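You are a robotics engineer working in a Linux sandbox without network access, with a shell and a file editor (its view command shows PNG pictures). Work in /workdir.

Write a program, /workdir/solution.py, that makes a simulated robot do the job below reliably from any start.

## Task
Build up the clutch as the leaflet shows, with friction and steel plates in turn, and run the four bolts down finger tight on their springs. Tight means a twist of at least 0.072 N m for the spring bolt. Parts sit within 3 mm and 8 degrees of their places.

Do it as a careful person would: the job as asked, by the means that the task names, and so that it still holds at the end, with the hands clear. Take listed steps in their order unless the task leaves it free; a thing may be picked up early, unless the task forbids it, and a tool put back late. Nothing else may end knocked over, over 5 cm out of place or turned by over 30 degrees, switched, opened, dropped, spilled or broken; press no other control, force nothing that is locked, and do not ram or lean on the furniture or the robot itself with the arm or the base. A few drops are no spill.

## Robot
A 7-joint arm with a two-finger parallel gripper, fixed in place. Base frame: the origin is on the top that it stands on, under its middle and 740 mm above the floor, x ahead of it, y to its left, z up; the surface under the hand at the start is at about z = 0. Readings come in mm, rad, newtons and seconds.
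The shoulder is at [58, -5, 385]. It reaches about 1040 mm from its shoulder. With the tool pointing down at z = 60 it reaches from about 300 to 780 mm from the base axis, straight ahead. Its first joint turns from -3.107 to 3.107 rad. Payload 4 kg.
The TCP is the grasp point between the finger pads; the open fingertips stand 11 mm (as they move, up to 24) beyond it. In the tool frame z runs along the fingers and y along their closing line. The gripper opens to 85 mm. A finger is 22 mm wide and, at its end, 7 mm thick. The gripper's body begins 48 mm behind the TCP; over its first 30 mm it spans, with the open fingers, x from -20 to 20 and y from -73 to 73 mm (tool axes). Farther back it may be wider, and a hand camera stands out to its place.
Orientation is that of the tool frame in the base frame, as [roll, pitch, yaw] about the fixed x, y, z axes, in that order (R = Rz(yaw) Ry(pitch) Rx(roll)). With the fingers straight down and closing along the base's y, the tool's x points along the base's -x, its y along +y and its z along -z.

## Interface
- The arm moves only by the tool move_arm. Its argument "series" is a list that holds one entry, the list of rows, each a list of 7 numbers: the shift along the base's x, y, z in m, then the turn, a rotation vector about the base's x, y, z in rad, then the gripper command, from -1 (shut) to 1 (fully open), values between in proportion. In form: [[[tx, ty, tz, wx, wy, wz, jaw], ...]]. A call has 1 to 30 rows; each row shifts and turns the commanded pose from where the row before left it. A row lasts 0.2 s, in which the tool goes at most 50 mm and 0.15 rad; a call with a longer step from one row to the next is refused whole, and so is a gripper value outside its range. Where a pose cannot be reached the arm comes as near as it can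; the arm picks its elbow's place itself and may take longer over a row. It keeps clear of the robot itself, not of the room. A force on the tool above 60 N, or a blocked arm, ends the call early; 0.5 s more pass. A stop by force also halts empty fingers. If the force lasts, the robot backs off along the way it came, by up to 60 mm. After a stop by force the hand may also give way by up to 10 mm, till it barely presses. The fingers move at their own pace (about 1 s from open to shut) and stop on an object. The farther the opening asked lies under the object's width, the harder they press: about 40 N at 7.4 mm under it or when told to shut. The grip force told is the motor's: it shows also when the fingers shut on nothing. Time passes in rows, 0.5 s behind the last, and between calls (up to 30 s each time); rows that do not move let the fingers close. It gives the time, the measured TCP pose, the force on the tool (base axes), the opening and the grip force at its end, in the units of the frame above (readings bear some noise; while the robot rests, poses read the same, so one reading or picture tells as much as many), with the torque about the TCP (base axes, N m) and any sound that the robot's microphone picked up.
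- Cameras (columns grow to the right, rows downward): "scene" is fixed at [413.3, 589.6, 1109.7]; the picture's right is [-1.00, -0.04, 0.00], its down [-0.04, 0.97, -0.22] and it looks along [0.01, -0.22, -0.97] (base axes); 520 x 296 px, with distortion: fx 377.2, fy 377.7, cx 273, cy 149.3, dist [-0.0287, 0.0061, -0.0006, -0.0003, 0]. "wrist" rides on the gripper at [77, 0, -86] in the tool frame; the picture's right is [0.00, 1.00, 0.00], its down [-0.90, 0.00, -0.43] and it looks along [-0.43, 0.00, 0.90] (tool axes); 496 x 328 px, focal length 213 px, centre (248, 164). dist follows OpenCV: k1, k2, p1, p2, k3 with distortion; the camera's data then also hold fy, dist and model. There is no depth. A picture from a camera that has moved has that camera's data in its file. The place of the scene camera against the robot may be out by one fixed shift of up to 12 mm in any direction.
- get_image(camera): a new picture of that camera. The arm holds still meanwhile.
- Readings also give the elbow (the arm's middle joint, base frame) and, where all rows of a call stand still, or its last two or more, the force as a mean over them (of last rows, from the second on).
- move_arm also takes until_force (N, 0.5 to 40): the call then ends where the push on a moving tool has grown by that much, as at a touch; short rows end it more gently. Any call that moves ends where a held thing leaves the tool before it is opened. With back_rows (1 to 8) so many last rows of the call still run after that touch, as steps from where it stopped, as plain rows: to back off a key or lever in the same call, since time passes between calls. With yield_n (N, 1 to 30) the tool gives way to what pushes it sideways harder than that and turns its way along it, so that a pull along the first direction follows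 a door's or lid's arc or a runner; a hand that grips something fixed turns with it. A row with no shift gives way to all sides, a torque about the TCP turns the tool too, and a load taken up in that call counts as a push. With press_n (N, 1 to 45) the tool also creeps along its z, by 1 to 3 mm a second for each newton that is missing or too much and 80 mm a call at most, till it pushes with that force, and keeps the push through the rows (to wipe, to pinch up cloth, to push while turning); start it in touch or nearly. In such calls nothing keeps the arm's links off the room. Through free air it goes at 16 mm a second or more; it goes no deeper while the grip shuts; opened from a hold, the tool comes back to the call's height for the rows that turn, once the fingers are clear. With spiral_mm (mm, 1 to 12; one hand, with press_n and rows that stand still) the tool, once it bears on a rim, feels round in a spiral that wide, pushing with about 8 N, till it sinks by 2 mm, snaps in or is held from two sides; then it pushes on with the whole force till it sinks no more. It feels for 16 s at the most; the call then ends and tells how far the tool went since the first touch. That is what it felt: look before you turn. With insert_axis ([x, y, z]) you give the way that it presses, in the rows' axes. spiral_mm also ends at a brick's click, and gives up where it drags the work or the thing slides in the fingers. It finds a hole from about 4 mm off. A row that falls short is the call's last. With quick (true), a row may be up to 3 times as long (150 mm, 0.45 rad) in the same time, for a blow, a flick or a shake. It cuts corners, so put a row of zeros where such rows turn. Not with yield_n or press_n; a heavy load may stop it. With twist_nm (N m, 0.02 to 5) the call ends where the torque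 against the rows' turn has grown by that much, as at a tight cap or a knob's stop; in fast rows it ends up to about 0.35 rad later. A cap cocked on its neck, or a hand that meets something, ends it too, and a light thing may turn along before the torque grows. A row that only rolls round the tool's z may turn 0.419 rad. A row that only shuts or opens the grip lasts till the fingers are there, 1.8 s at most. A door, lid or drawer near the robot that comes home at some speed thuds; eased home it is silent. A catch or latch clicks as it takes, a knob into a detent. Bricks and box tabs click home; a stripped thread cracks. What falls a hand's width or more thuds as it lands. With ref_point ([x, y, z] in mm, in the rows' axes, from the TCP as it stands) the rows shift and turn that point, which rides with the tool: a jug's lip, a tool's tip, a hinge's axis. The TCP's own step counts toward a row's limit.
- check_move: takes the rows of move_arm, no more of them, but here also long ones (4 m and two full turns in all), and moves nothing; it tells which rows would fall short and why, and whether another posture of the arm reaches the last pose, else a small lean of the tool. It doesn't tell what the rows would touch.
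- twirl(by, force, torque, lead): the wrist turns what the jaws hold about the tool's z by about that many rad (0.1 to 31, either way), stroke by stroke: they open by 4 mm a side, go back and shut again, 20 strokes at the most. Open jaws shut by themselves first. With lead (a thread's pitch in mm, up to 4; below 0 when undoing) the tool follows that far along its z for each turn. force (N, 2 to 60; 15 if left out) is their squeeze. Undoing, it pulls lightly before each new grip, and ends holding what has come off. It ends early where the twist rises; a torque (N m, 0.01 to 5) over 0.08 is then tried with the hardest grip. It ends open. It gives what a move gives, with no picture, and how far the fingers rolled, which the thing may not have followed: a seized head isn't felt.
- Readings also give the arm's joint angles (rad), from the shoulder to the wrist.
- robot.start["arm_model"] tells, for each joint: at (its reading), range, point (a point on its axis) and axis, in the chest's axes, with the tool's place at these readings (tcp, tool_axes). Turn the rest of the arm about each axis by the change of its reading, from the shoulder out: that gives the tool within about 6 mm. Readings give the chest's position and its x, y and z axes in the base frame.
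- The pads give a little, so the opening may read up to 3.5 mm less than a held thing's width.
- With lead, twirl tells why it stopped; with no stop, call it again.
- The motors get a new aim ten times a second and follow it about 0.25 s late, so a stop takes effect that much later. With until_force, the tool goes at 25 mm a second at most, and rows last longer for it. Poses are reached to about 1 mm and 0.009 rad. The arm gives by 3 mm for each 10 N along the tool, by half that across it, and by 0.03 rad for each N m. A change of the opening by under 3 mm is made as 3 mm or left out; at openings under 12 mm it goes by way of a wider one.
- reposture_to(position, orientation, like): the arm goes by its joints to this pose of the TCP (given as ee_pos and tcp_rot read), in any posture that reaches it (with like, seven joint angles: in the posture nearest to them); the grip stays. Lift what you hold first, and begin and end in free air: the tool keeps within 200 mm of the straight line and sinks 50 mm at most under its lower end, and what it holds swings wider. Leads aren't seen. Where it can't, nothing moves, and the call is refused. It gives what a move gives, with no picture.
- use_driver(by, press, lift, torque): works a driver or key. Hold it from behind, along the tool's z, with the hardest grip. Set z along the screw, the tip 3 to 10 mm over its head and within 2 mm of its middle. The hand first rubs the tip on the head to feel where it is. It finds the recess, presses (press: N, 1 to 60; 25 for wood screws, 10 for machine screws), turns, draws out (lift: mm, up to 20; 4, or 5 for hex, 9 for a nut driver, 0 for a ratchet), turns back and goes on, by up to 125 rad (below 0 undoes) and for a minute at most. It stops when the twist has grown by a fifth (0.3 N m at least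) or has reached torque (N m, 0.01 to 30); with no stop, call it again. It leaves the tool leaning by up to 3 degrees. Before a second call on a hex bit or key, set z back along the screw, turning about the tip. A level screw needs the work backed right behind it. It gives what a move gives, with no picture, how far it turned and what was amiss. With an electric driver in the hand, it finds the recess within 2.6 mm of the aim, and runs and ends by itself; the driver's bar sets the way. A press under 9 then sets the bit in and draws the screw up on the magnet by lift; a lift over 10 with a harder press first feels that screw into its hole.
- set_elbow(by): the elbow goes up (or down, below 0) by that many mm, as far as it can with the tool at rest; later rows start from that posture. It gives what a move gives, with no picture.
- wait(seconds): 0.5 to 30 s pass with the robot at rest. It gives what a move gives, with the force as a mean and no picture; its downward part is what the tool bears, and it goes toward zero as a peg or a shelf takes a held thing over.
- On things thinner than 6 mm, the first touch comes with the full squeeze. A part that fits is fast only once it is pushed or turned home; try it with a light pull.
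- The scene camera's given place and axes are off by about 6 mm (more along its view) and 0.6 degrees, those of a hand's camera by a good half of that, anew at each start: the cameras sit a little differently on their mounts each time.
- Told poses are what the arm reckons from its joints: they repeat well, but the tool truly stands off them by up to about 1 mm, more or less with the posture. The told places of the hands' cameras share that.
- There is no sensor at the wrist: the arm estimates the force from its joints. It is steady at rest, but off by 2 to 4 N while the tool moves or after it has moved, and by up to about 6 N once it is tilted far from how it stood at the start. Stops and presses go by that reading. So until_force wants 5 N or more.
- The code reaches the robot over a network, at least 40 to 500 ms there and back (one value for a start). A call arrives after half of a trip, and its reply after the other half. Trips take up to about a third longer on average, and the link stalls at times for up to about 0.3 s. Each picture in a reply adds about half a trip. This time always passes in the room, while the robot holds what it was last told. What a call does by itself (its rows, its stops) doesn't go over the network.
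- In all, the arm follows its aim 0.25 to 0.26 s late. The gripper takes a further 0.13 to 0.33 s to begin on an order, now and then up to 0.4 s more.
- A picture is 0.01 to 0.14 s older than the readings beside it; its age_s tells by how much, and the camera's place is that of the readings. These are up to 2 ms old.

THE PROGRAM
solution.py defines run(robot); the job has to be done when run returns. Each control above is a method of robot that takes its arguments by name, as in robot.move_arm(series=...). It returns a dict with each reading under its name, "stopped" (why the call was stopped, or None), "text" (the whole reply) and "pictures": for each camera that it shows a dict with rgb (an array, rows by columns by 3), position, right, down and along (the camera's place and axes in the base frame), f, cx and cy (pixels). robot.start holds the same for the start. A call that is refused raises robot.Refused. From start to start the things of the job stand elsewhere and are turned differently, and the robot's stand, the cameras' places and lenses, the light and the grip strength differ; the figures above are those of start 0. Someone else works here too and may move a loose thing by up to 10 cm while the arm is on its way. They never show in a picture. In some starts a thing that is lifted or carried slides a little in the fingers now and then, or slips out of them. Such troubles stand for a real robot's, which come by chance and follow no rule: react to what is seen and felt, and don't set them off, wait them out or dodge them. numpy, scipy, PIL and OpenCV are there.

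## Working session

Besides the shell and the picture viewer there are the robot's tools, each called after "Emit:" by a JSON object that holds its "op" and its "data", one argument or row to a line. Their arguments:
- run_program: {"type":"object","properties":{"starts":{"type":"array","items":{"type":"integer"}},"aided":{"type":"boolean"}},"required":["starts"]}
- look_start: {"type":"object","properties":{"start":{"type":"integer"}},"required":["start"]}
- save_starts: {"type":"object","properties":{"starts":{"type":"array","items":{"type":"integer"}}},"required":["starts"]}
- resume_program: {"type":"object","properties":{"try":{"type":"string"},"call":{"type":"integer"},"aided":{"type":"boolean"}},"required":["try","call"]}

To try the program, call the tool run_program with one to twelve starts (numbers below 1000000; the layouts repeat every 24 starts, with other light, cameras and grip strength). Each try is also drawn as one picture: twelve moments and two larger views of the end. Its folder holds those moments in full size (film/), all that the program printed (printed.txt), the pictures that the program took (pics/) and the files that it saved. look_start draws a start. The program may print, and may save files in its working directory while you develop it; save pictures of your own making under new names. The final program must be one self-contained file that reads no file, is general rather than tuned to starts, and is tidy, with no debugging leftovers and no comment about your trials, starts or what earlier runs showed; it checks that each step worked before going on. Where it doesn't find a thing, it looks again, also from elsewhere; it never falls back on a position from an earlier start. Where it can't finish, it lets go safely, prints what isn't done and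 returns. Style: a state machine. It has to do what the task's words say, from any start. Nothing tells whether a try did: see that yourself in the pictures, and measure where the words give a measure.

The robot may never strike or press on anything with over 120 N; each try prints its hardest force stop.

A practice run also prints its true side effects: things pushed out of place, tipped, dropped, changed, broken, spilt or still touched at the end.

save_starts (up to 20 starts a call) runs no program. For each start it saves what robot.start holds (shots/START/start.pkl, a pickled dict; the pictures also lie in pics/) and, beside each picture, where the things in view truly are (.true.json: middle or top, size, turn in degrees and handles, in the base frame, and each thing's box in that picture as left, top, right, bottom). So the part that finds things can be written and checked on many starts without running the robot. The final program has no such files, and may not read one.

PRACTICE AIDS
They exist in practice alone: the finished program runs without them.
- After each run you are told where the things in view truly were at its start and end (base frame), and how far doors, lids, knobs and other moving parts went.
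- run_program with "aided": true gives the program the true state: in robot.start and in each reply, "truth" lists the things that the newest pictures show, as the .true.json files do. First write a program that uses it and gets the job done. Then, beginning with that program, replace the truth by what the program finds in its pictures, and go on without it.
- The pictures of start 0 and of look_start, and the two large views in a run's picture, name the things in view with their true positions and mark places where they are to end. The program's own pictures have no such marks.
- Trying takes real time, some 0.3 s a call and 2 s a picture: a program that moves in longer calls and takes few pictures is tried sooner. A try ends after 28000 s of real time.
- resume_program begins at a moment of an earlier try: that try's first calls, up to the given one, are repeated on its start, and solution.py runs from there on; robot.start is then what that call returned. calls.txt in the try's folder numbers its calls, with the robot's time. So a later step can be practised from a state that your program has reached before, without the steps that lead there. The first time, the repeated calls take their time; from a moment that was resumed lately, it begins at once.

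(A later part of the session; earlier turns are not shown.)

```bash
cd /workdir && cat src/a_base.py src/b_arm.py
```

```text
"""Builds up the clutch: seven plates, pressure plate, bearing, pin, springs and bolts.

The hand camera is calibrated on the clutch basket, every part is found by fitting its known
shape to pictures, and a state machine takes each part through find, pick, fit and check.
Lengths are in mm and angles in rad, in the robot's base frame unless said otherwise.
"""
import contextlib
import functools
import itertools
from dataclasses import dataclass, field, replace

import cv2
import numpy as np
from scipy import linalg, ndimage, optimize
from scipy.spatial.transform import Rotation

PI = np.pi
UP = np.array([0.0, 0.0, 1.0])
TURNS = np.arange(24) * PI / 12


class Trouble(Exception):
    """A step did not work; the state machine recovers and tries again."""


class NoWay(Trouble):
    """The arm cannot get there."""


class Dropped(Trouble):
    """The held part has left the fingers."""


# ---------------------------------------------------------------------------------------------
# Geometry
# ---------------------------------------------------------------------------------------------

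def vec(*values):
    return np.array(values, float)


def unit(v):
    return v / (np.linalg.norm(v, axis=-1, keepdims=True) + 1e-12)


def wrap(angle, period=2 * PI):
    return (angle + period / 2) % period - period / 2


def heading(angle):
    return np.stack([np.cos(angle), np.sin(angle), np.zeros_like(angle, float)], -1)


def bearing_of(v):
    return np.arctan2(v[..., 1], v[..., 0])


def flat_distance(a, b):
    return np.linalg.norm((np.asarray(a)[..., :2] - np.asarray(b)[..., :2]), axis=-1)


def rot(rotvec):
    return Rotation.from_rotvec(rotvec).as_matrix()


def rotvec_of(matrix):
    return Rotation.from_matrix(matrix).as_rotvec()


def rot_z(angle):
    c, s = np.cos(angle), np.sin(angle)
    return np.array([[c, -s, 0], [s, c, 0], [0, 0, 1.0]])


def rot_y(angle):
    c, s = np.cos(angle), np.sin(angle)
    return np.array([[c, 0, s], [0, 1.0, 0], [-s, 0, c]])


def swing(a, b):
    """The shortest rotation that takes direction a to direction b."""
    axis = np.cross(a, b)
    if np.linalg.norm(axis) < 1e-9:
        return np.eye(3) if a @ b > 0 else rot(PI * unit(np.cross(a, [0.6, 0.8, 0.1])))
    return rot(unit(axis) * np.arctan2(np.linalg.norm(axis), a @ b))


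def angle_between(a, b):
    """The angle of the rotation that takes one orientation to the other."""
    return float(np.arccos(np.clip((np.sum(a * b) - 1) / 2, -1, 1)))


def tool_down(yaw):
    """Fingers straight down, with the hand camera looking toward the bearing yaw."""
    return rot_z(yaw) @ np.diag([-1.0, 1.0, -1.0])


@dataclass
class Pose:
    p: np.ndarray
    R: np.ndarray = field(default_factory=lambda: np.eye(3))

    def __call__(self, points):
        return np.asarray(points, float) @ self.R.T + self.p

    def __matmul__(self, other):
        return Pose(self(other.p), self.R @ other.R)

    def local(self, points):
        return (np.asarray(points, float) - self.p) @ self.R

    def shifted(self, by):
        return Pose(self.p + by, self.R)

    def nudged(self, by):
        """Shifted by the first three numbers and turned in place by the last three."""
        return Pose(self.p + by[:3], rot(by[3:6]) @ self.R)

    def offset_from(self, other):
        return np.r_[self.p - other.p, rotvec_of(self.R @ other.R.T)]

    def turned(self, angle):
        """Turned about its own z."""
        return Pose(self.p, self.R @ rot_z(angle))

    @property
    def inverse(self):
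        return Pose(-self.R.T @ self.p, self.R.T)

    @property
    def axis(self):
        return self.R[:, 2]

    @property
    def tilt(self):
        return float(np.arccos(np.clip(self.R[2, 2], -1, 1)))

    @property
    def yaw(self):
        return float(np.arctan2(self.R[1, 0] - self.R[0, 1], self.R[0, 0] + self.R[1, 1]))


def level(x, y, z=0.0, yaw=0.0):
    return Pose(vec(x, y, z), rot_z(yaw))


@dataclass
class Box:
    pose: Pose
    half: tuple

    def distance(self, points):
        d = np.abs(self.pose.local(points)) - self.half
        return np.linalg.norm(np.maximum(d, 0), axis=-1) + np.minimum(d.max(-1), 0)

    def pieces(self):
        return [self.pose(np.array(list(itertools.product((-1, 1), repeat=3))) * self.half)]


@dataclass
class Tube:
    """A cylinder about its pose's z, from low to high, hollow if it has a bore."""
    pose: Pose
    radius: float
    low: float
    high: float
    bore: float = -1e3

    def distance(self, points):
        q = self.pose.local(points)
        r = np.hypot(q[..., 0], q[..., 1])
        a = np.maximum(r - self.radius, self.bore - r)
        b = np.maximum(q[..., 2] - self.high, self.low - q[..., 2])
        return np.hypot(np.maximum(a, 0), np.maximum(b, 0)) + np.minimum(np.maximum(a, b), 0)

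    def pieces(self):
        """The corner points of convex pieces that make it up."""
        turn = heading(np.arange(25) * PI / 12)
        rings = self.pose([r * turn + z * UP for r in (self.radius, max(self.bore, 0))
                           for z in (self.low, self.high)])
        if self.bore < 0:
            return [rings[:2, :24].reshape(-1, 3)]
        return [rings[:, k:k + 2].reshape(-1, 3) for k in range(24)]


@dataclass
class Shrunk:
    solid: object
    by: float

    def distance(self, points):
        return self.solid.distance(points) + self.by


class Clutter:
    """Low things of no known shape: the marked cells of a level grid, up to a height."""

    def __init__(self, corner, cell, marked, height):
        self.corner, self.cell, self.height = corner, cell, height
        self.gap = cell * (ndimage.distance_transform_edt(~marked) - 0.5 if marked.any()
                           else np.full(marked.shape, 1e3))

    def distance(self, points):
        cells = np.moveaxis((points[..., 1::-1] - self.corner[1::-1]) / self.cell, -1, 0)
        aside = ndimage.map_coordinates(self.gap, cells, order=1, cval=1e3)
        above = points[..., 2] - self.height
        return np.where(above > 0, np.hypot(np.maximum(aside, 0), above), aside)


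def clearance(solids, points, radii=0.0, table=True):
    """The least gap between balls and the solids, taken over the points' last axis."""
    gap = points[..., 2] if table else np.full(points.shape[:-1], 1e3)
    for solid in solids:
        gap = np.minimum(gap, solid.distance(points))
    return (gap - radii).min(-1)


# ---------------------------------------------------------------------------------------------
# The arm and its hand
# ---------------------------------------------------------------------------------------------

SHOULDER = vec(60, 0, 385)
UPPER_ARM, FOREARM, WRIST = 420.8, 314.3, 309.5
JOINT_LOW = vec(-2.9, -2.1, -2.9, 0.28, -2.75, -1.88, -2.8)
JOINT_HIGH = vec(2.9, 2.1, 2.9, 2.42, 2.75, 1.88, 2.8)
STEP_MM, STEP_RAD = 1.0, np.radians(0.5)          # the arm takes its orders in these steps
STAND = [Box(level(15, 47, 82), (108, 176, 22)), Tube(level(15, 0), 112, 0, 70),
         Tube(level(60, 0), 50, 0, 300), Tube(level(-55, 172), 28, 0, 1200)]
BODY_BALLS = np.array(
    [(0, 0, -72, 33), (0, 0, -105, 42), (0, 0, -140, 44), (0, 0, -180, 44), (0, 0, -225, 46),
     (0, 0, -270, 48), (0, 0, -310, 54), (79, 0, -102, 23), (52, 0, -122, 18),
     (-42, 0, -95, 20), (-42, 0, -120, 20), (52, -28, -152, 28), (52, 28, -152, 28)], float)


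def finger_reach(opening):
    """How far the fingertips stand beyond the TCP."""
    return float(np.interp(opening, [12, 25, 42, 64, 85], [24.2, 23.9, 22.1, 17.8, 11.0]))


@functools.lru_cache(maxsize=64)
def finger_points(opening):
    """Points on the skin of both fingers, in the tool frame."""
    tip = finger_reach(opening)
    return np.array([(x, side * (opening / 2 + y * np.interp(back, [9, 12, 38], [7, 10.5, 14])), tip - back)
                     for back in (0, 3, 6, 9, 12, 16, 20, 26, 32, 38) for x in np.linspace(-11, 11, 7)
                     for y in (0, 0.5, 1) for side in (-1, 1)])


def hand_balls(opening):
    """Balls (x, y, z, radius) that cover the hand behind the finger pads."""
    root, half = finger_reach(opening) - 38, opening / 2
    links = [(x, side * y, z, 10) for x in (-8, 8) for side in (-1, 1) for y, z in
             ((half + 9, root - 4), (half + 21, root - 2), (half / 2 + 12, root - 22),
              (half / 2 + 34, root - 18), (half / 2 + 43, -50), (half / 3 + 30, -62))]
    return np.vstack([links, BODY_BALLS])


def posture(pose, swivel=0.0):
    """Both sets of joint angles that reach a pose with the elbow swung aside by swivel."""
    line = pose.p - WRIST * pose.axis - SHOULDER
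    span = np.linalg.norm(line)
    if not 200 < span < UPPER_ARM + FOREARM - 1:
        return []
    along = line / span
    above = unit(UP - along * along[2])
    side = vec(along[1], -along[0], 0) / np.hypot(along[0], along[1])
    foot = (span ** 2 + UPPER_ARM ** 2 - FOREARM ** 2) / (2 * span)
    elbow = foot * along + np.sqrt(UPPER_ARM ** 2 - foot ** 2) * (
        np.cos(swivel) * above + np.sin(swivel) * side)
    q1, q2 = np.arctan2(elbow[1], elbow[0]), np.arccos(elbow[2] / UPPER_ARM)
    frame = rot_z(q1) @ rot_y(q2)
    fore = (line - elbow) @ frame / FOREARM
    q3, q4 = -np.arctan2(fore[1], fore[0]), np.arccos(np.clip(fore[2], -1, 1))
    m = (frame @ rot_z(-q3) @ rot_y(q4)).T @ pose.R
    q5, q6 = -np.arctan2(m[1, 2], m[0, 2]), np.arccos(np.clip(m[2, 2], -1, 1))
    q7 = PI - np.arctan2(m[2, 1], -m[2, 0])
    return [wrap(vec(q1, q2, q3, q4, q5, q6, q7)),
            wrap(vec(q1, q2, q3, q4, q5 + PI, -q6, q7 + PI))]


def postures(pose):
    """Usable joint angles for a pose, each with a cost for how awkward it is, best first."""
    found = []
    for swivel in (0.0, -0.35, 0.35, -0.7, 0.7):
        for q in posture(pose, swivel):
            room = np.minimum(q - JOINT_LOW, JOINT_HIGH - q)
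            if room.min() > 0:
                cost = (abs(swivel) + 0.1 * abs(q[4]) + 2 * max(0, 0.25 - abs(q[5]))
                        + 1.5 * np.maximum(0, vec(0.2, 0.2, 0.2, 0.12, 0.6, 0.2, 0.6) - room).sum())
                found.append((cost, q))
    return sorted(found, key=lambda item: item[0])


class Arm:
    """Moves the hand, keeps the latest readings and plans paths round known solids."""

    def __init__(self, robot, solids):
        self.robot, self.solids = robot, solids
        self.reading = robot.start
        self.jaw = min(1.0, self.opening / 42.5 - 1)
        self.load = None                     # balls that cover the held part, in the tool frame
        model = robot.start["arm_model"]
        chest = Pose(vec(*robot.start["chest position"]), np.array(robot.start["chest axes"]).T)
        self.rest = vec(*model["at"])
        self.pivots = chest(model["point"])
        self.axes = unit(np.array(model["axis"]) @ chest.R.T)
        self.rest_pose = self.pose

    @property
    def pose(self):
        return Pose(vec(*self.reading["ee_pos"]),
                    Rotation.from_euler("xyz", self.reading["tcp_rot"]).as_matrix())

    @property
    def joints(self):
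        return vec(*self.reading["joint angles"])

    @property
    def opening(self):
        return float(self.reading["grip_width"])

    @property
    def force(self):
        return vec(*self.reading["contact_force"])

    @property
    def stopped(self):
        return self.reading["stopped"] or ""

    def call(self, control, **arguments):
        try:
            self.reading = getattr(self.robot, control)(**arguments)
        except self.robot.Refused as refusal:
            raise NoWay(f"{control} was refused: {refusal}") from refusal
        if "held thing left" in self.stopped:
            self.reading = {**self.reading, "stopped": None}
            if self.load is not None:
                self.load = None
                raise Dropped("the part slipped out of the fingers")
        return self.reading

    # -- planning

    def forward(self, joints):
        """TCP places, tool axes, elbows and wrists for rows of joint angles."""
        R, t, marks = np.eye(3), np.zeros(3), []
        for k, (pivot, axis) in enumerate(zip(self.pivots, self.axes)):
            marks.append(R @ pivot + t)
            R = R @ rot(np.outer(joints[:, k] - self.rest[k], axis))
            t = marks[-1] - R @ pivot
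        return R @ self.rest_pose.p + t, R @ self.rest_pose.R, marks[3], marks[5]

    def refine(self, q, pose):
        """Moves joint angles of the ideal arm onto the real one's for the same pose."""
        for _ in range(4):
            p, R, _, _ = self.forward(np.vstack([q, q + 1e-4 * np.eye(7)]))
            miss = np.hstack([p - pose.p, 300 * rotvec_of(R @ pose.R.T)])
            slope = (miss[1:] - miss[0]).T / 1e-4
            q = q - slope.T @ np.linalg.solve(slope @ slope.T + 100 * np.eye(6), miss[0])
        return q

    def link_gap(self, joints, solids):
        _, _, elbow, wrist = self.forward(np.atleast_2d(joints))
        share = np.linspace(0, 1, 8)[:, None, None]
        balls = np.concatenate([elbow + share[:6] * (SHOULDER - elbow),
                                elbow + share * (wrist - elbow)])
        return clearance(solids, balls.reshape(-1, 3), 52.0)

    def hand_gaps(self, p, R, solids, opening=None):
        """The gaps between the hand with its load and the solids, at rows of tool poses."""
        opening = self.opening if opening is None else opening
        tip, half = finger_reach(opening), opening / 2
        balls = [hand_balls(opening),
                 [(0, side * (half + 4), tip - back, 13) for side in (-1, 1) for back in (9, 25)]]
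        balls = np.vstack(balls + ([] if self.load is None else [self.load]))
        return clearance(solids, p[:, None] + np.einsum("nij,kj->nki", R, balls[:, :3]), balls[:, 3])

    def way_is_clear(self, marks, solids):
        """Whether straight ways through joint angles keep a gap, which may shrink toward the ends."""
        path = np.vstack([np.linspace(a, b, 3 + int(np.abs(b - a).max() / 0.03))
                          for a, b in zip(marks, marks[1:])])
        p, R, _, _ = self.forward(path)
        gaps = self.hand_gaps(p, R, solids)
        needed = np.full(len(path), 24.0)
        for end in (0, -1):
            least = min(gaps[end] - 3, gaps[end] / 2 + 1)
            least = np.minimum(least + 0.5 * np.linalg.norm(p - p[end], axis=1), max(least, 3))
            needed = np.minimum(needed, least + 0.15 * flat_distance(p, p[end]))
        links = min(18, self.link_gap(path[[0, -1]], solids) - 3)
        return (gaps > needed).all() and self.link_gap(path, solids) > links

    def choose(self, pose, solids, near):
        """The cost and joint angles of the best posture for a pose, or None."""
        ranked = sorted(((cost + 0.12 * np.abs(q - near).max(), q) for cost, q in postures(pose)),
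                        key=lambda item: item[0])
        return next(((cost, q) for cost, q in ranked if self.link_gap(q, solids) > 12), None)

    def raised(self, pose, height, solids, near):
        """Joint angles for a pose above the given one, drawn in or out to be in reach."""
        outward = unit((pose.p - SHOULDER) * [1, 1, 0])
        for shift in (0, -50, 50, -100, 100, -180):
            via = pose.shifted(UP * max(0, height - pose.p[2]) + shift * outward)
            for q in sorted((q for _, q in postures(via)), key=lambda q: np.abs(q - near).sum()):
                if self.link_gap(q, solids) > 12:
                    return self.refine(q, via)
        return None

    def routes(self, pose, goal, solids):
        """Lists of joint angles that lead to a pose, the lower and more direct ones first."""
        yield [goal]
        for height in (110, 150, 200, 260, 340, 420):
            first = self.raised(self.pose, height, solids, self.joints)
            last = self.raised(pose, height, solids, goal)
            if first is not None and last is not None:
                yield from ([last, goal], [first, goal], [first, last, goal])
                middle = (first + last) / 2
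                p, R, _, _ = self.forward(middle[None])
                between = self.raised(Pose(p[0], R[0]), height, solids, middle)
                if between is not None:
                    yield [first, between, last, goal]
        for height, lean in itertools.product((150, 260), (0, 0.4, 0.8)):
            first = self.refine(self.joints, self.pose.shifted(UP * max(0, height - self.pose.p[2])))
            last = self.raised(pose, height, solids, goal)
            if last is not None and (first > JOINT_LOW).all() and (first < JOINT_HIGH).all():
                yield [first] + [first - lean * np.eye(7)[1]] * (lean > 0) + [last, goal]

    # -- moving

    def travel(self, pose):
        """Goes to a pose in free air by the joints, clear of all that is known."""
        solids = self.solids()
        best = self.choose(pose, solids, self.joints)
        if best is None:
            raise NoWay("a pose is out of reach")
        goal = self.refine(best[1], pose)
        for route in self.routes(pose, goal, solids):
            marks = [self.joints] + route
            if self.way_is_clear(marks, solids) and all(
                    self.follow(a, b, pose if b is goal else None, solids) for a, b in zip(marks, marks[1:])):
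                return
        raise NoWay("no clear way to a pose")

    def follow(self, start, end, pose, solids, splits=4):
        """Runs the joints from start to end; tells whether the arm could do that.

        The way is halved where it bends far from a straight line, or where the robot refuses it.
        """
        if np.abs(self.joints - start).max() > 0.25:
            start = self.joints
            if not self.way_is_clear([start, end], solids):
                return False
        p, R, _, _ = self.forward(np.linspace(start, end, 9))
        if (np.linalg.norm(p - np.linspace(p[0], p[-1], 9), axis=1).max() < 150
                and p[:, 2].min() > min(p[0, 2], p[-1, 2]) - 35):
            if self.reposture(pose or Pose(p[-1], R[-1]), end):
                return True
            if not splits:
                return self.trace(start, end, pose)
            splits -= 1
        middle = (start + end) / 2
        return self.follow(start, middle, None, solids, splits) and self.follow(middle, end, pose, solids, splits)

    def reposture(self, pose, joints):
        """Goes to a pose by the joints; tells whether the robot took the order."""
        try:
            self.call("reposture_to", position=pose.p.tolist(), like=joints.tolist(),
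                      orientation=Rotation.from_matrix(pose.R).as_euler("xyz").tolist())
        except NoWay:
            return False
        if self.stopped or np.linalg.norm(self.pose.p - pose.p) > 15:
            raise Trouble(f"the arm did not arrive: {self.stopped}")
        return True

    def trace(self, start, end, pose):
        """Takes the tool by rows along the way that it would go with the joints; tells if it could."""
        p, R, _, _ = self.forward(np.linspace(start, end, 300))
        rows, last = [], self.pose
        for k, via in enumerate(map(Pose, p, R)):
            step = via.offset_from(last)
            if np.linalg.norm(step[:3]) > 36 or np.linalg.norm(step[3:]) > 0.11 or k == len(p) - 1:
                rows, last = rows + [[*(step[:3] / 1000), *step[3:], self.jaw]], via
        for first in range(0, len(rows), 30):
            if self.robot.check_move(series=[rows[first:first + 30]]).get("would fall short"):
                return False
            self.call("move_arm", series=[rows[first:first + 30]])
            if self.stopped:
                raise Trouble(f"a move was stopped: {self.stopped}")
        if np.linalg.norm(self.pose.p - last.p) > 15:
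            return False
        self.line(pose or last)
        return True

    def rows_to(self, pose, pace):
        """Rows of whole steps along the straight line to a pose, pace mm each at most."""
        shift, turn = pose.p - self.pose.p, rotvec_of(pose.R @ self.pose.R.T)
        count = int(np.ceil(max(1, np.linalg.norm(shift) / pace, np.linalg.norm(turn) / 0.13)))
        steps = np.r_[[STEP_MM] * 3, [STEP_RAD] * 3]
        marks = np.round(np.outer(np.arange(count + 1) / count, np.r_[shift, turn]) / steps) * steps
        return [[*(row[:3] / 1000), *row[3:], self.jaw] for row in np.diff(marks, axis=0)]

    def line(self, pose, pace=35.0, touch=None):
        """Goes straight to a pose. With touch it stops at that force and tells if it did."""
        extra = {} if touch is None else {"until_force": touch}
        for _ in range(3):
            rows = self.rows_to(pose, pace)
            self.call("move_arm", series=[rows[:30]], **extra)
            if self.stopped and touch is None:
                raise Trouble(f"a move was stopped: {self.stopped}")
            if self.stopped or np.linalg.norm(self.pose.p - pose.p) < 8:
                return bool(self.stopped)
        raise Trouble("a move fell short")

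    def settle(self, pose, pace=35.0):
        """Goes straight to a pose and trims the last step off the error."""
        for _ in range(3):
            self.call("move_arm", series=[self.rows_to(pose, pace) + self.still(1)])
            if self.stopped:
                raise Trouble(f"a move was stopped: {self.stopped}")
            if (np.abs(self.pose.p - pose.p).max() < 0.7 * STEP_MM
                    and np.abs(rotvec_of(pose.R @ self.pose.R.T)).max() < 0.8 * STEP_RAD):
                return
        if np.linalg.norm(self.pose.p - pose.p) > 4:
            raise Trouble("a move fell short")

    def lower(self, pose, force):
        """Goes down to a pose, or till a touch is felt twice at one height; returns how far short."""
        short = np.inf
        while self.line(pose, 5, touch=force):
            before, short = short, self.pose.p[2] - pose.p[2]
            if short < 1.5 or before - short < 1.5:
                break
        return self.pose.p[2] - pose.p[2]

    def lift(self, height):
        self.line(self.pose.shifted(UP * height))

    def leave_stand(self):
        """Draws the held part out from under the edge of the robot's stand."""
        top = STAND[0]
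        shifts = np.outer(np.arange(0, 90, 10), unit((self.pose.p - top.pose.p) * [1, 1, 0]))
        balls = self.pose(self.load[:, :3]) * [1, 1, 0] + top.pose.p[2] * UP
        gaps = clearance([top], balls + shifts[:, None], self.load[:, 3])
        if gaps[0] < 5:
            self.line(self.pose.shifted(shifts[(gaps > 10).argmax()]))

    def still(self, count):
        return [[0, 0, 0, 0, 0, 0, self.jaw]] * count

    def set_jaws(self, opening):
        self.jaw = float(np.clip(opening / 42.5 - 1, -1, 1))
        self.call("move_arm", series=[self.still(1)])

    def open_wide(self):
        """Opens the jaws fully, first rising as far as that needs."""
        if self.opening < 80:
            places = self.pose.p + np.outer(np.arange(0, 120, 10), UP)
            gaps = self.hand_gaps(places, np.array([self.pose.R] * len(places)), self.solids(), 85.0)
            if gaps[0] <= 0:
                self.line(Pose(places[(gaps > 0).argmax()], self.pose.R))
            self.set_jaws(85)
```

```bash
cd /workdir && cat src/j_job.py; cat p15.py; (time python mock.py 014 0) 2>&1 | tail -20
```

```text
# ---------------------------------------------------------------------------------------------
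# The job
# ---------------------------------------------------------------------------------------------

STEPS = [FRICTION, STEEL] * 3 + [FRICTION, PRESSURE, BEARING, PIN] + [SPRING] * 4 + [BOLT] * 4
PATIENCE = 40                                # picks and troubles that one step may take


def seat(bench, kind):
    """The target in the clutch for the next part of a kind. The posts are filled crosswise."""
    def poses(z, count, place=(0, 0)):
        return [bench.basket @ level(*place[:2], z, 2 * PI * k / count) for k in range(count)]

    done = len(bench.fitted(kind))
    if kind in RINGS:
        height = FLANGE_TOP + PLATE_PAIR * done + 3 * (kind is STEEL)
        return Target("basket", poses(RIM_TOP + 5, kind.repeats), 12, POST_TOP, fall=RIM_TOP + 5 - height)
    if kind is PRESSURE:
        return Target("basket", poses(PLATE_SEAT, 4), 8, POST_TOP, 0.5, snug=True)
    if kind is BEARING:
        return Target("basket", poses(BEARING_SEAT, 8), 3.5, POST_TOP, 0.3, snug=True, press=2)
    if kind is PIN:
        return Target("basket", poses(PIN_SEAT, 8), 6, POST_TOP, 0.3, snug=True)
    if kind is SPRING:
        return Target("basket", poses(SPRING_SEAT, 24, POSTS[done]), 10, SPRING_TOP, 0.4, snug=True)
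    return Target("basket", poses(THREAD_START, 24, POSTS[done]), 2, THREAD_START + 4, 0.27, [HEAD_PINCH],
                  snug=True, press=4)


def seat_pose(bench, kind):
    target = seat(bench, kind)
    return target.poses[0].shifted(-target.fall * UP)


def parking(bench, part, tilts, drop=10):
    """The target for laying a part aside at one of some tilts.

    A ring goes onto free rails, as a steel plate cannot be pinched off the bare mat. A lying part
    is to point sideways from the arm, where the hand can lean to take it again.
    """
    if part.kind in RINGS:
        others = [other.middle for other in bench.loose(*PLATES) if other is not part]
        spots = [spot for spot in bench.rests if all(flat_distance(spot, other) > 120 for other in others)]
        floor, tilts = RAIL_TOP + 6, [np.eye(3)]
    else:
        spots, floor = bench.free_spots(part.kind.radius + 25, bench.basket((0, 270, 0)), part)[:2], 0.5
    turns = [rot_z(yaw) @ tilt for yaw in TURNS[::2] for tilt in tilts]
    return Target("bench", [part.kind.resting(spot, R, floor) for spot in spots for R in turns
                            if abs(R[:2, 2] @ unit((spot - SHOULDER)[:2])) < 0.55], drop, 24)


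def targets(bench, part, wanted):
    """Where a part may go next, the most useful first.

    One that cannot be fitted as it lies is turned up by stages: on the mat, and a bolt at last
    in the block's wide hole. One that is not wanted yet is laid aside.
    """
    kind, tilt = part.kind, np.degrees(part.pose.tilt)
    if wanted and (kind in PLATES or tilt < 20):
        yield seat(bench, kind)
    if kind is BOLT and tilt < 85:
        yield Target("block", [bench.block @ level(*WIDE_HOLE, yaw) for yaw in TURNS], 9, 27, snug=True)
    for rest in {BOLT: (61, 110), PIN: (0, 90, 120)}.get(kind, (0,)):
        if rest < tilt - 20 or kind.circles is not None:
            sides = (-1, 1) if rest else (1,)
            yield parking(bench, part, [rot_y(np.radians(side * rest)) for side in sides])
    if kind not in PLATES:
        yield replace(parking(bench, part, [part.pose.R]), pinches=rough_pinches(part))


def fallbacks(bench, part, grip, target):
    """Where a held part may go after a trouble: the target again, then aside or back."""
    yield from (target, target)
    yield parking(bench, part, [grip.start.R], 25)
    yield Target("bench", [grip.start.shifted(UP)], 25, grip.start.p[2] + 24, PI / 2)


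class Job:
    """The state machine. Each state is a method that returns the next state."""

    def __init__(self, robot):
        self.bench = Bench(min(265, robot.start["ee_pos"][2] - 40))
        self.arm = Arm(robot, self.airspace)
        self.eyes = Eyes(self.arm, self.bench)
        self.hand = Hand(self.arm, self.eyes, self.bench)
        self.part = self.grip = self.target = self.fallbacks = None
        self.pictures = []                   # close pictures of the part that is being worked on
        self.hints = {}                      # for a kind, where a missing part was last known
        self.searches = {}                   # for a kind, the searches to be made before going on
        self.surveys = itertools.cycle(((300, 0.0), (210, 0.3), (420, -0.2)))
        self.effort = 0                      # picks and troubles since the last part was fitted

    @property
    def steps_left(self):
        left = list(STEPS)
        for part in self.bench.fitted():
            left.remove(part.kind)
        return left

    def airspace(self):
        return self.bench.airspace(None if self.arm.load is None else self.part)

    def run(self, state):
        while state is not None:
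            try:
                state = state()
            except Exception as trouble:
                print(f"Trouble: {trouble}")
                self.effort += 1
                state = self.dropped if isinstance(trouble, Dropped) else self.recover
            if state is not None and self.effort > PATIENCE:
                state = self.give_up

    def learn(self):
        """Finds the station and takes stock of the parts."""
        self.eyes.learn_station()
        return self.choose

    def choose(self):
        """Picks the part to work on: the next that is wanted, or a plate that lies on it."""
        bench, self.grip = self.bench, None
        for bolt in bench.fitted(BOLT):
            if not bolt.tight:
                self.part = bolt
                return self.check
        if not self.steps_left:
            return self.finish
        for plate in bench.loose(PRESSURE):
            hidden = [kind for kind in RINGS if bench.missing(kind)]
            covers = any(flat_distance(ring.middle, plate.middle) < 118 for ring in bench.loose(*RINGS))
            if 6 < plate.pose.p[2] < 40 and (covers or hidden) and self.steps_left[0] in RINGS:
                self.hints.update((kind, plate.middle) for kind in hidden)
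                self.part = plate
                return self.inspect
        kind = self.steps_left[0]
        if not bench.loose(kind) or bench.missing(kind) and self.searches.get(kind, 0) > 0:
            return self.search
        self.part = min(bench.loose(kind), key=self.bother)
        return self.inspect

    def bother(self, part):
        """A rank for parts of a kind: one that is in the way goes first, one that fails last."""
        in_the_way = (flat_distance(part.middle, self.bench.block(WIDE_HOLE)) < 12
                      or flat_distance(part.middle, self.bench.basket.p) < 60)
        return (not in_the_way, not part.guessed, part.failures // 3, part is not self.part,
                flat_distance(part.middle, self.arm.pose.p))

    def search(self):
        """Looks for a missing part: round its last place, else all over, and at last on its seat."""
        bench, eyes, kind = self.bench, self.eyes, self.steps_left[0]
        self.part = None
        self.searches[kind] = self.searches.get(kind, 0) - 1
        self.arm.open_wide()
        if kind not in PLATES:
            eyes.follow_block()
        near = kind in self.hints
        if near:
            pictures = eyes.look_about(self.hints.pop(kind) * [1, 1, 0])
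        else:
            radius, turn = next(self.surveys)
            pictures = eyes.survey(radius, turn) + eyes.look_about(bench.basket.p)
            bench.overview = pictures if radius == 300 else bench.overview
        found = bench.take_stock(pictures, [kind])
        for part in found:
            part.guessed = True
        if found or near:
            return self.choose
        bench.empty.clear()
        self.effort += 2
        self.part = Part(kind, seat_pose(bench, kind), guessed=True)
        bench.parts.append(self.part)
        return self.check

    def inspect(self):
        """Measures the part in close pictures."""
        part = self.part
        self.arm.open_wide()
        self.pictures = self.eyes.inspect(part, 2.1 * self.effort if part.failures else None)
        if self.pictures is not None:
            part.guessed = False
            if part.failures % 3 == 2 or part.kind is BOLT and 0.3 < part.pose.tilt < 1.5:
                self.eyes.follow_block()
            return self.plan
        self.bench.parts.remove(part)
        self.bench.empty.append((part.kind, part.middle))
        if not part.guessed:
            self.hints[part.kind], self.searches[part.kind] = part.middle, 3
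        raise Trouble(f"the {part.kind.name} is not where it was thought to be")

    def plan(self):
        """Finds a target for the part and a grip that suits it."""
        bench, part = self.bench, self.part
        clutter = bench.clutter(self.pictures, part.middle)
        for margin in (0, 4):
            planner = Planner(self.arm, bench, part, [Shrunk(clutter, margin)])
            for target in targets(bench, part, part.kind is self.steps_left[0]):
                grip = planner.plan(target) if target.poses else None
                if grip is not None:
                    self.grip, self.target, self.fallbacks = grip, target, fallbacks(bench, part, grip, target)
                    return self.pick
        raise NoWay(f"no way to grip the {part.kind.name}")

    def pick(self):
        self.effort += 1
        self.hand.pick(self.part, self.grip)
        return self.put

    def put(self):
        self.hand.put(self.part, self.grip, self.target)
        return self.check if self.target.name == "basket" else self.choose

    def check(self):
        """Looks whether the part sits on its seat."""
        part, self.grip = self.part, None
        if not part.fitted:
            part.pose = seat_pose(self.bench, part.kind)
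        self.arm.open_wide()
        pose, was_fitted = self.eyes.verify(part), part.fitted
        part.fitted = part.measured = part.sits_at(pose)
        if part.fitted:
            if not was_fitted:
                self.effort, part.guessed = 0, False
                self.bench.empty.clear()
            if part.kind is not BOLT:
                return self.choose
            part.tight &= pose.p[2] < BOLT_SEAT + 3
            part.pose = level(*part.pose.p[:2], max(pose.p[2], BOLT_SEAT))
            return self.choose if part.tight else self.tighten
        self.effort += 1
        part.failures += 1
        if pose is None:
            return self.inspect
        part.pose, part.measured, self.pictures = pose, True, []
        centred = flat_distance(pose.p, self.bench.basket.p) < 8
        return self.ease if part.kind in RINGS and centred and part.failures % 4 else self.plan

    def ease(self):
        """Works a ring that has stuck on the basket down onto its seat."""
        self.hand.ease(self.part, seat_pose(self.bench, self.part.kind))
        return self.check

    def tighten(self):
        self.effort += 2
        self.part.tight = self.hand.run_down(self.part)
        return self.check

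    def dropped(self):
        """Takes a part that has slipped out to lie under the hand, or on its seat if that is near."""
        part = self.part
        place = (self.arm.pose @ self.grip.hold.inverse)(part.kind.middle)
        home = seat_pose(self.bench, part.kind)
        if flat_distance(place, home.p) < (60 if part.kind in PLATES else 20):
            part.pose = home
        else:
            height = RIM_TOP if flat_distance(place, self.bench.basket.p) < 55 else 12
            part.pose = level(*place[:2], height - part.kind.middle[2])
        return self.recover

    def recover(self):
        """Gets the hand clear after a trouble. A held part goes to the next of its fallbacks."""
        arm, bench, part = self.arm, self.bench, self.part
        if bench.block is None:
            return self.learn
        if arm.load is None and self.grip is not None and arm.opening < self.grip.gape - 3:
            arm.set_jaws(self.grip.gape)
        if arm.pose.p[2] < 200:
            with contextlib.suppress(Trouble):
                arm.lift(45)
        if part not in bench.loose():
            return self.choose
        part.failures += 1
        if arm.load is None:
            near = flat_distance(part.pose.p, seat_pose(bench, part.kind).p) < 8
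            return self.check if near and part.kind is self.steps_left[0] else self.choose
        self.target = next(self.fallbacks, None)
        if self.target is not None:
            return self.put
        self.set_down()
        return self.choose

    def set_down(self):
        """Lowers the held part onto whatever is under it and lets it go."""
        arm, part = self.arm, self.part
        arm.lower(arm.pose.shifted(-arm.pose.p[2] * UP), 6)
        part.pose = arm.pose @ self.grip.hold.inverse
        self.hand.let_go(self.grip.pinch.width + LET_GO)
        arm.lift(50)

    def finish(self):
        """Checks that the turning has left the pin in its place, and draws the hand back."""
        bench = self.bench
        self.part, = bench.fitted(PIN)
        if not self.part.sits_at(self.eyes.verify(self.part)):
            return self.check
        self.eyes.look_round([(bench.basket.p, 400, 0.1)])
        print("The clutch is built up and its four bolts are finger tight.")
        return None

    def give_up(self):
        """Lets go safely and says what is not done."""
        try:
            if self.arm.load is not None:
                self.set_down()
            self.arm.lift(40)
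        except Trouble as trouble:
            print(f"Trouble: {trouble}")
        left = [f"fit a {kind.name}" for kind in self.steps_left]
        left += ["tighten a bolt"] * (BOLT.count - sum(bolt.tight for bolt in self.bench.fitted(BOLT)))
        print("Not done: " + ", ".join(left or ["the last check"]))
        return None


def run(robot):
    job = Job(robot)
    job.run(job.learn)
from sub import *
sub('i_hand','''        self.take_load(part, grip)
        if arm.line(arm.pose.shifted(12 * UP), 5, touch=18):''','''        self.take_load(part, grip)
        if kind in PLATES:
            self.leave_gear(part, grip)
        pose = part.pose
        if arm.line(arm.pose.shifted(12 * UP), 5, touch=18):''')
sub('i_hand','''    def take_load(''','''    def leave_gear(self, plate, grip):
        """Draws a gripped plate out sideways if its edge lies under the basket's ring gear."""
        outward = (plate.pose.p - self.bench.basket.p) * [1, 1, 0]
        tucked = GEAR_RADIUS + 3 + plate.kind.radius - np.linalg.norm(outward)
        if 0 < tucked < 45 and plate.pose.p[2] < 15:
            self.arm.line(self.arm.pose.shifted(tucked * unit(outward) + 2 * UP), 5, touch=12)
            self.take_load(plate, grip)

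    def take_load(''')
sub('d_shapes','BASE_HALF, BASE_TOP = (78.0, 72.0), 7.0','BASE_HALF, BASE_TOP, GEAR_RADIUS = (78.0, 72.0), 7.0, 69.0')
sub('f_bench','Tube(pose, 69, 0, 19), Tube(pose, 61.5, 0, FLANGE_TOP),\n             ','Tube(pose, GEAR_RADIUS, 0, 19),\n             Tube(pose, 61.5, 0, FLANGE_TOP), ')
pre 10 > ben l14 | fri 1 > bas l4 | ste 0 > bas l10 | fri 1 > bas l6 | ste 0 > bas l10 4s| fri 1 > bas l4 | ste 9 > bas l9 | fri 0 > bas l15 | pre 0 > bas l0 | rel 0 > bas l0 | lif 0 > bas l0 | spr 0 > bas l0 | spr 0 > bas l0 | spr 0 > bas l0 | spr 0 > bas l0 | bol 110 > ben l0 | bol 110 > ben l10 | bol 61 > blo l20 4s| bol 0 > bas l0 | bol 110 > ben l0 | bol 110 > ben l10 | bol 61 > blo l20 4s| bol 0 > bas l0 | bol 110 > ben l0 | bol 61 > blo l20 4s| bol 0 > bas l0 | bol 110 > ben l20 | bol 61 > blo l20 4s| bol 0 > bas l0 | The clutch is built up and its four bolts are finger tight.
calls 590

real	1m12.092s
user	1m11.638s
sys	0m0.757s
```

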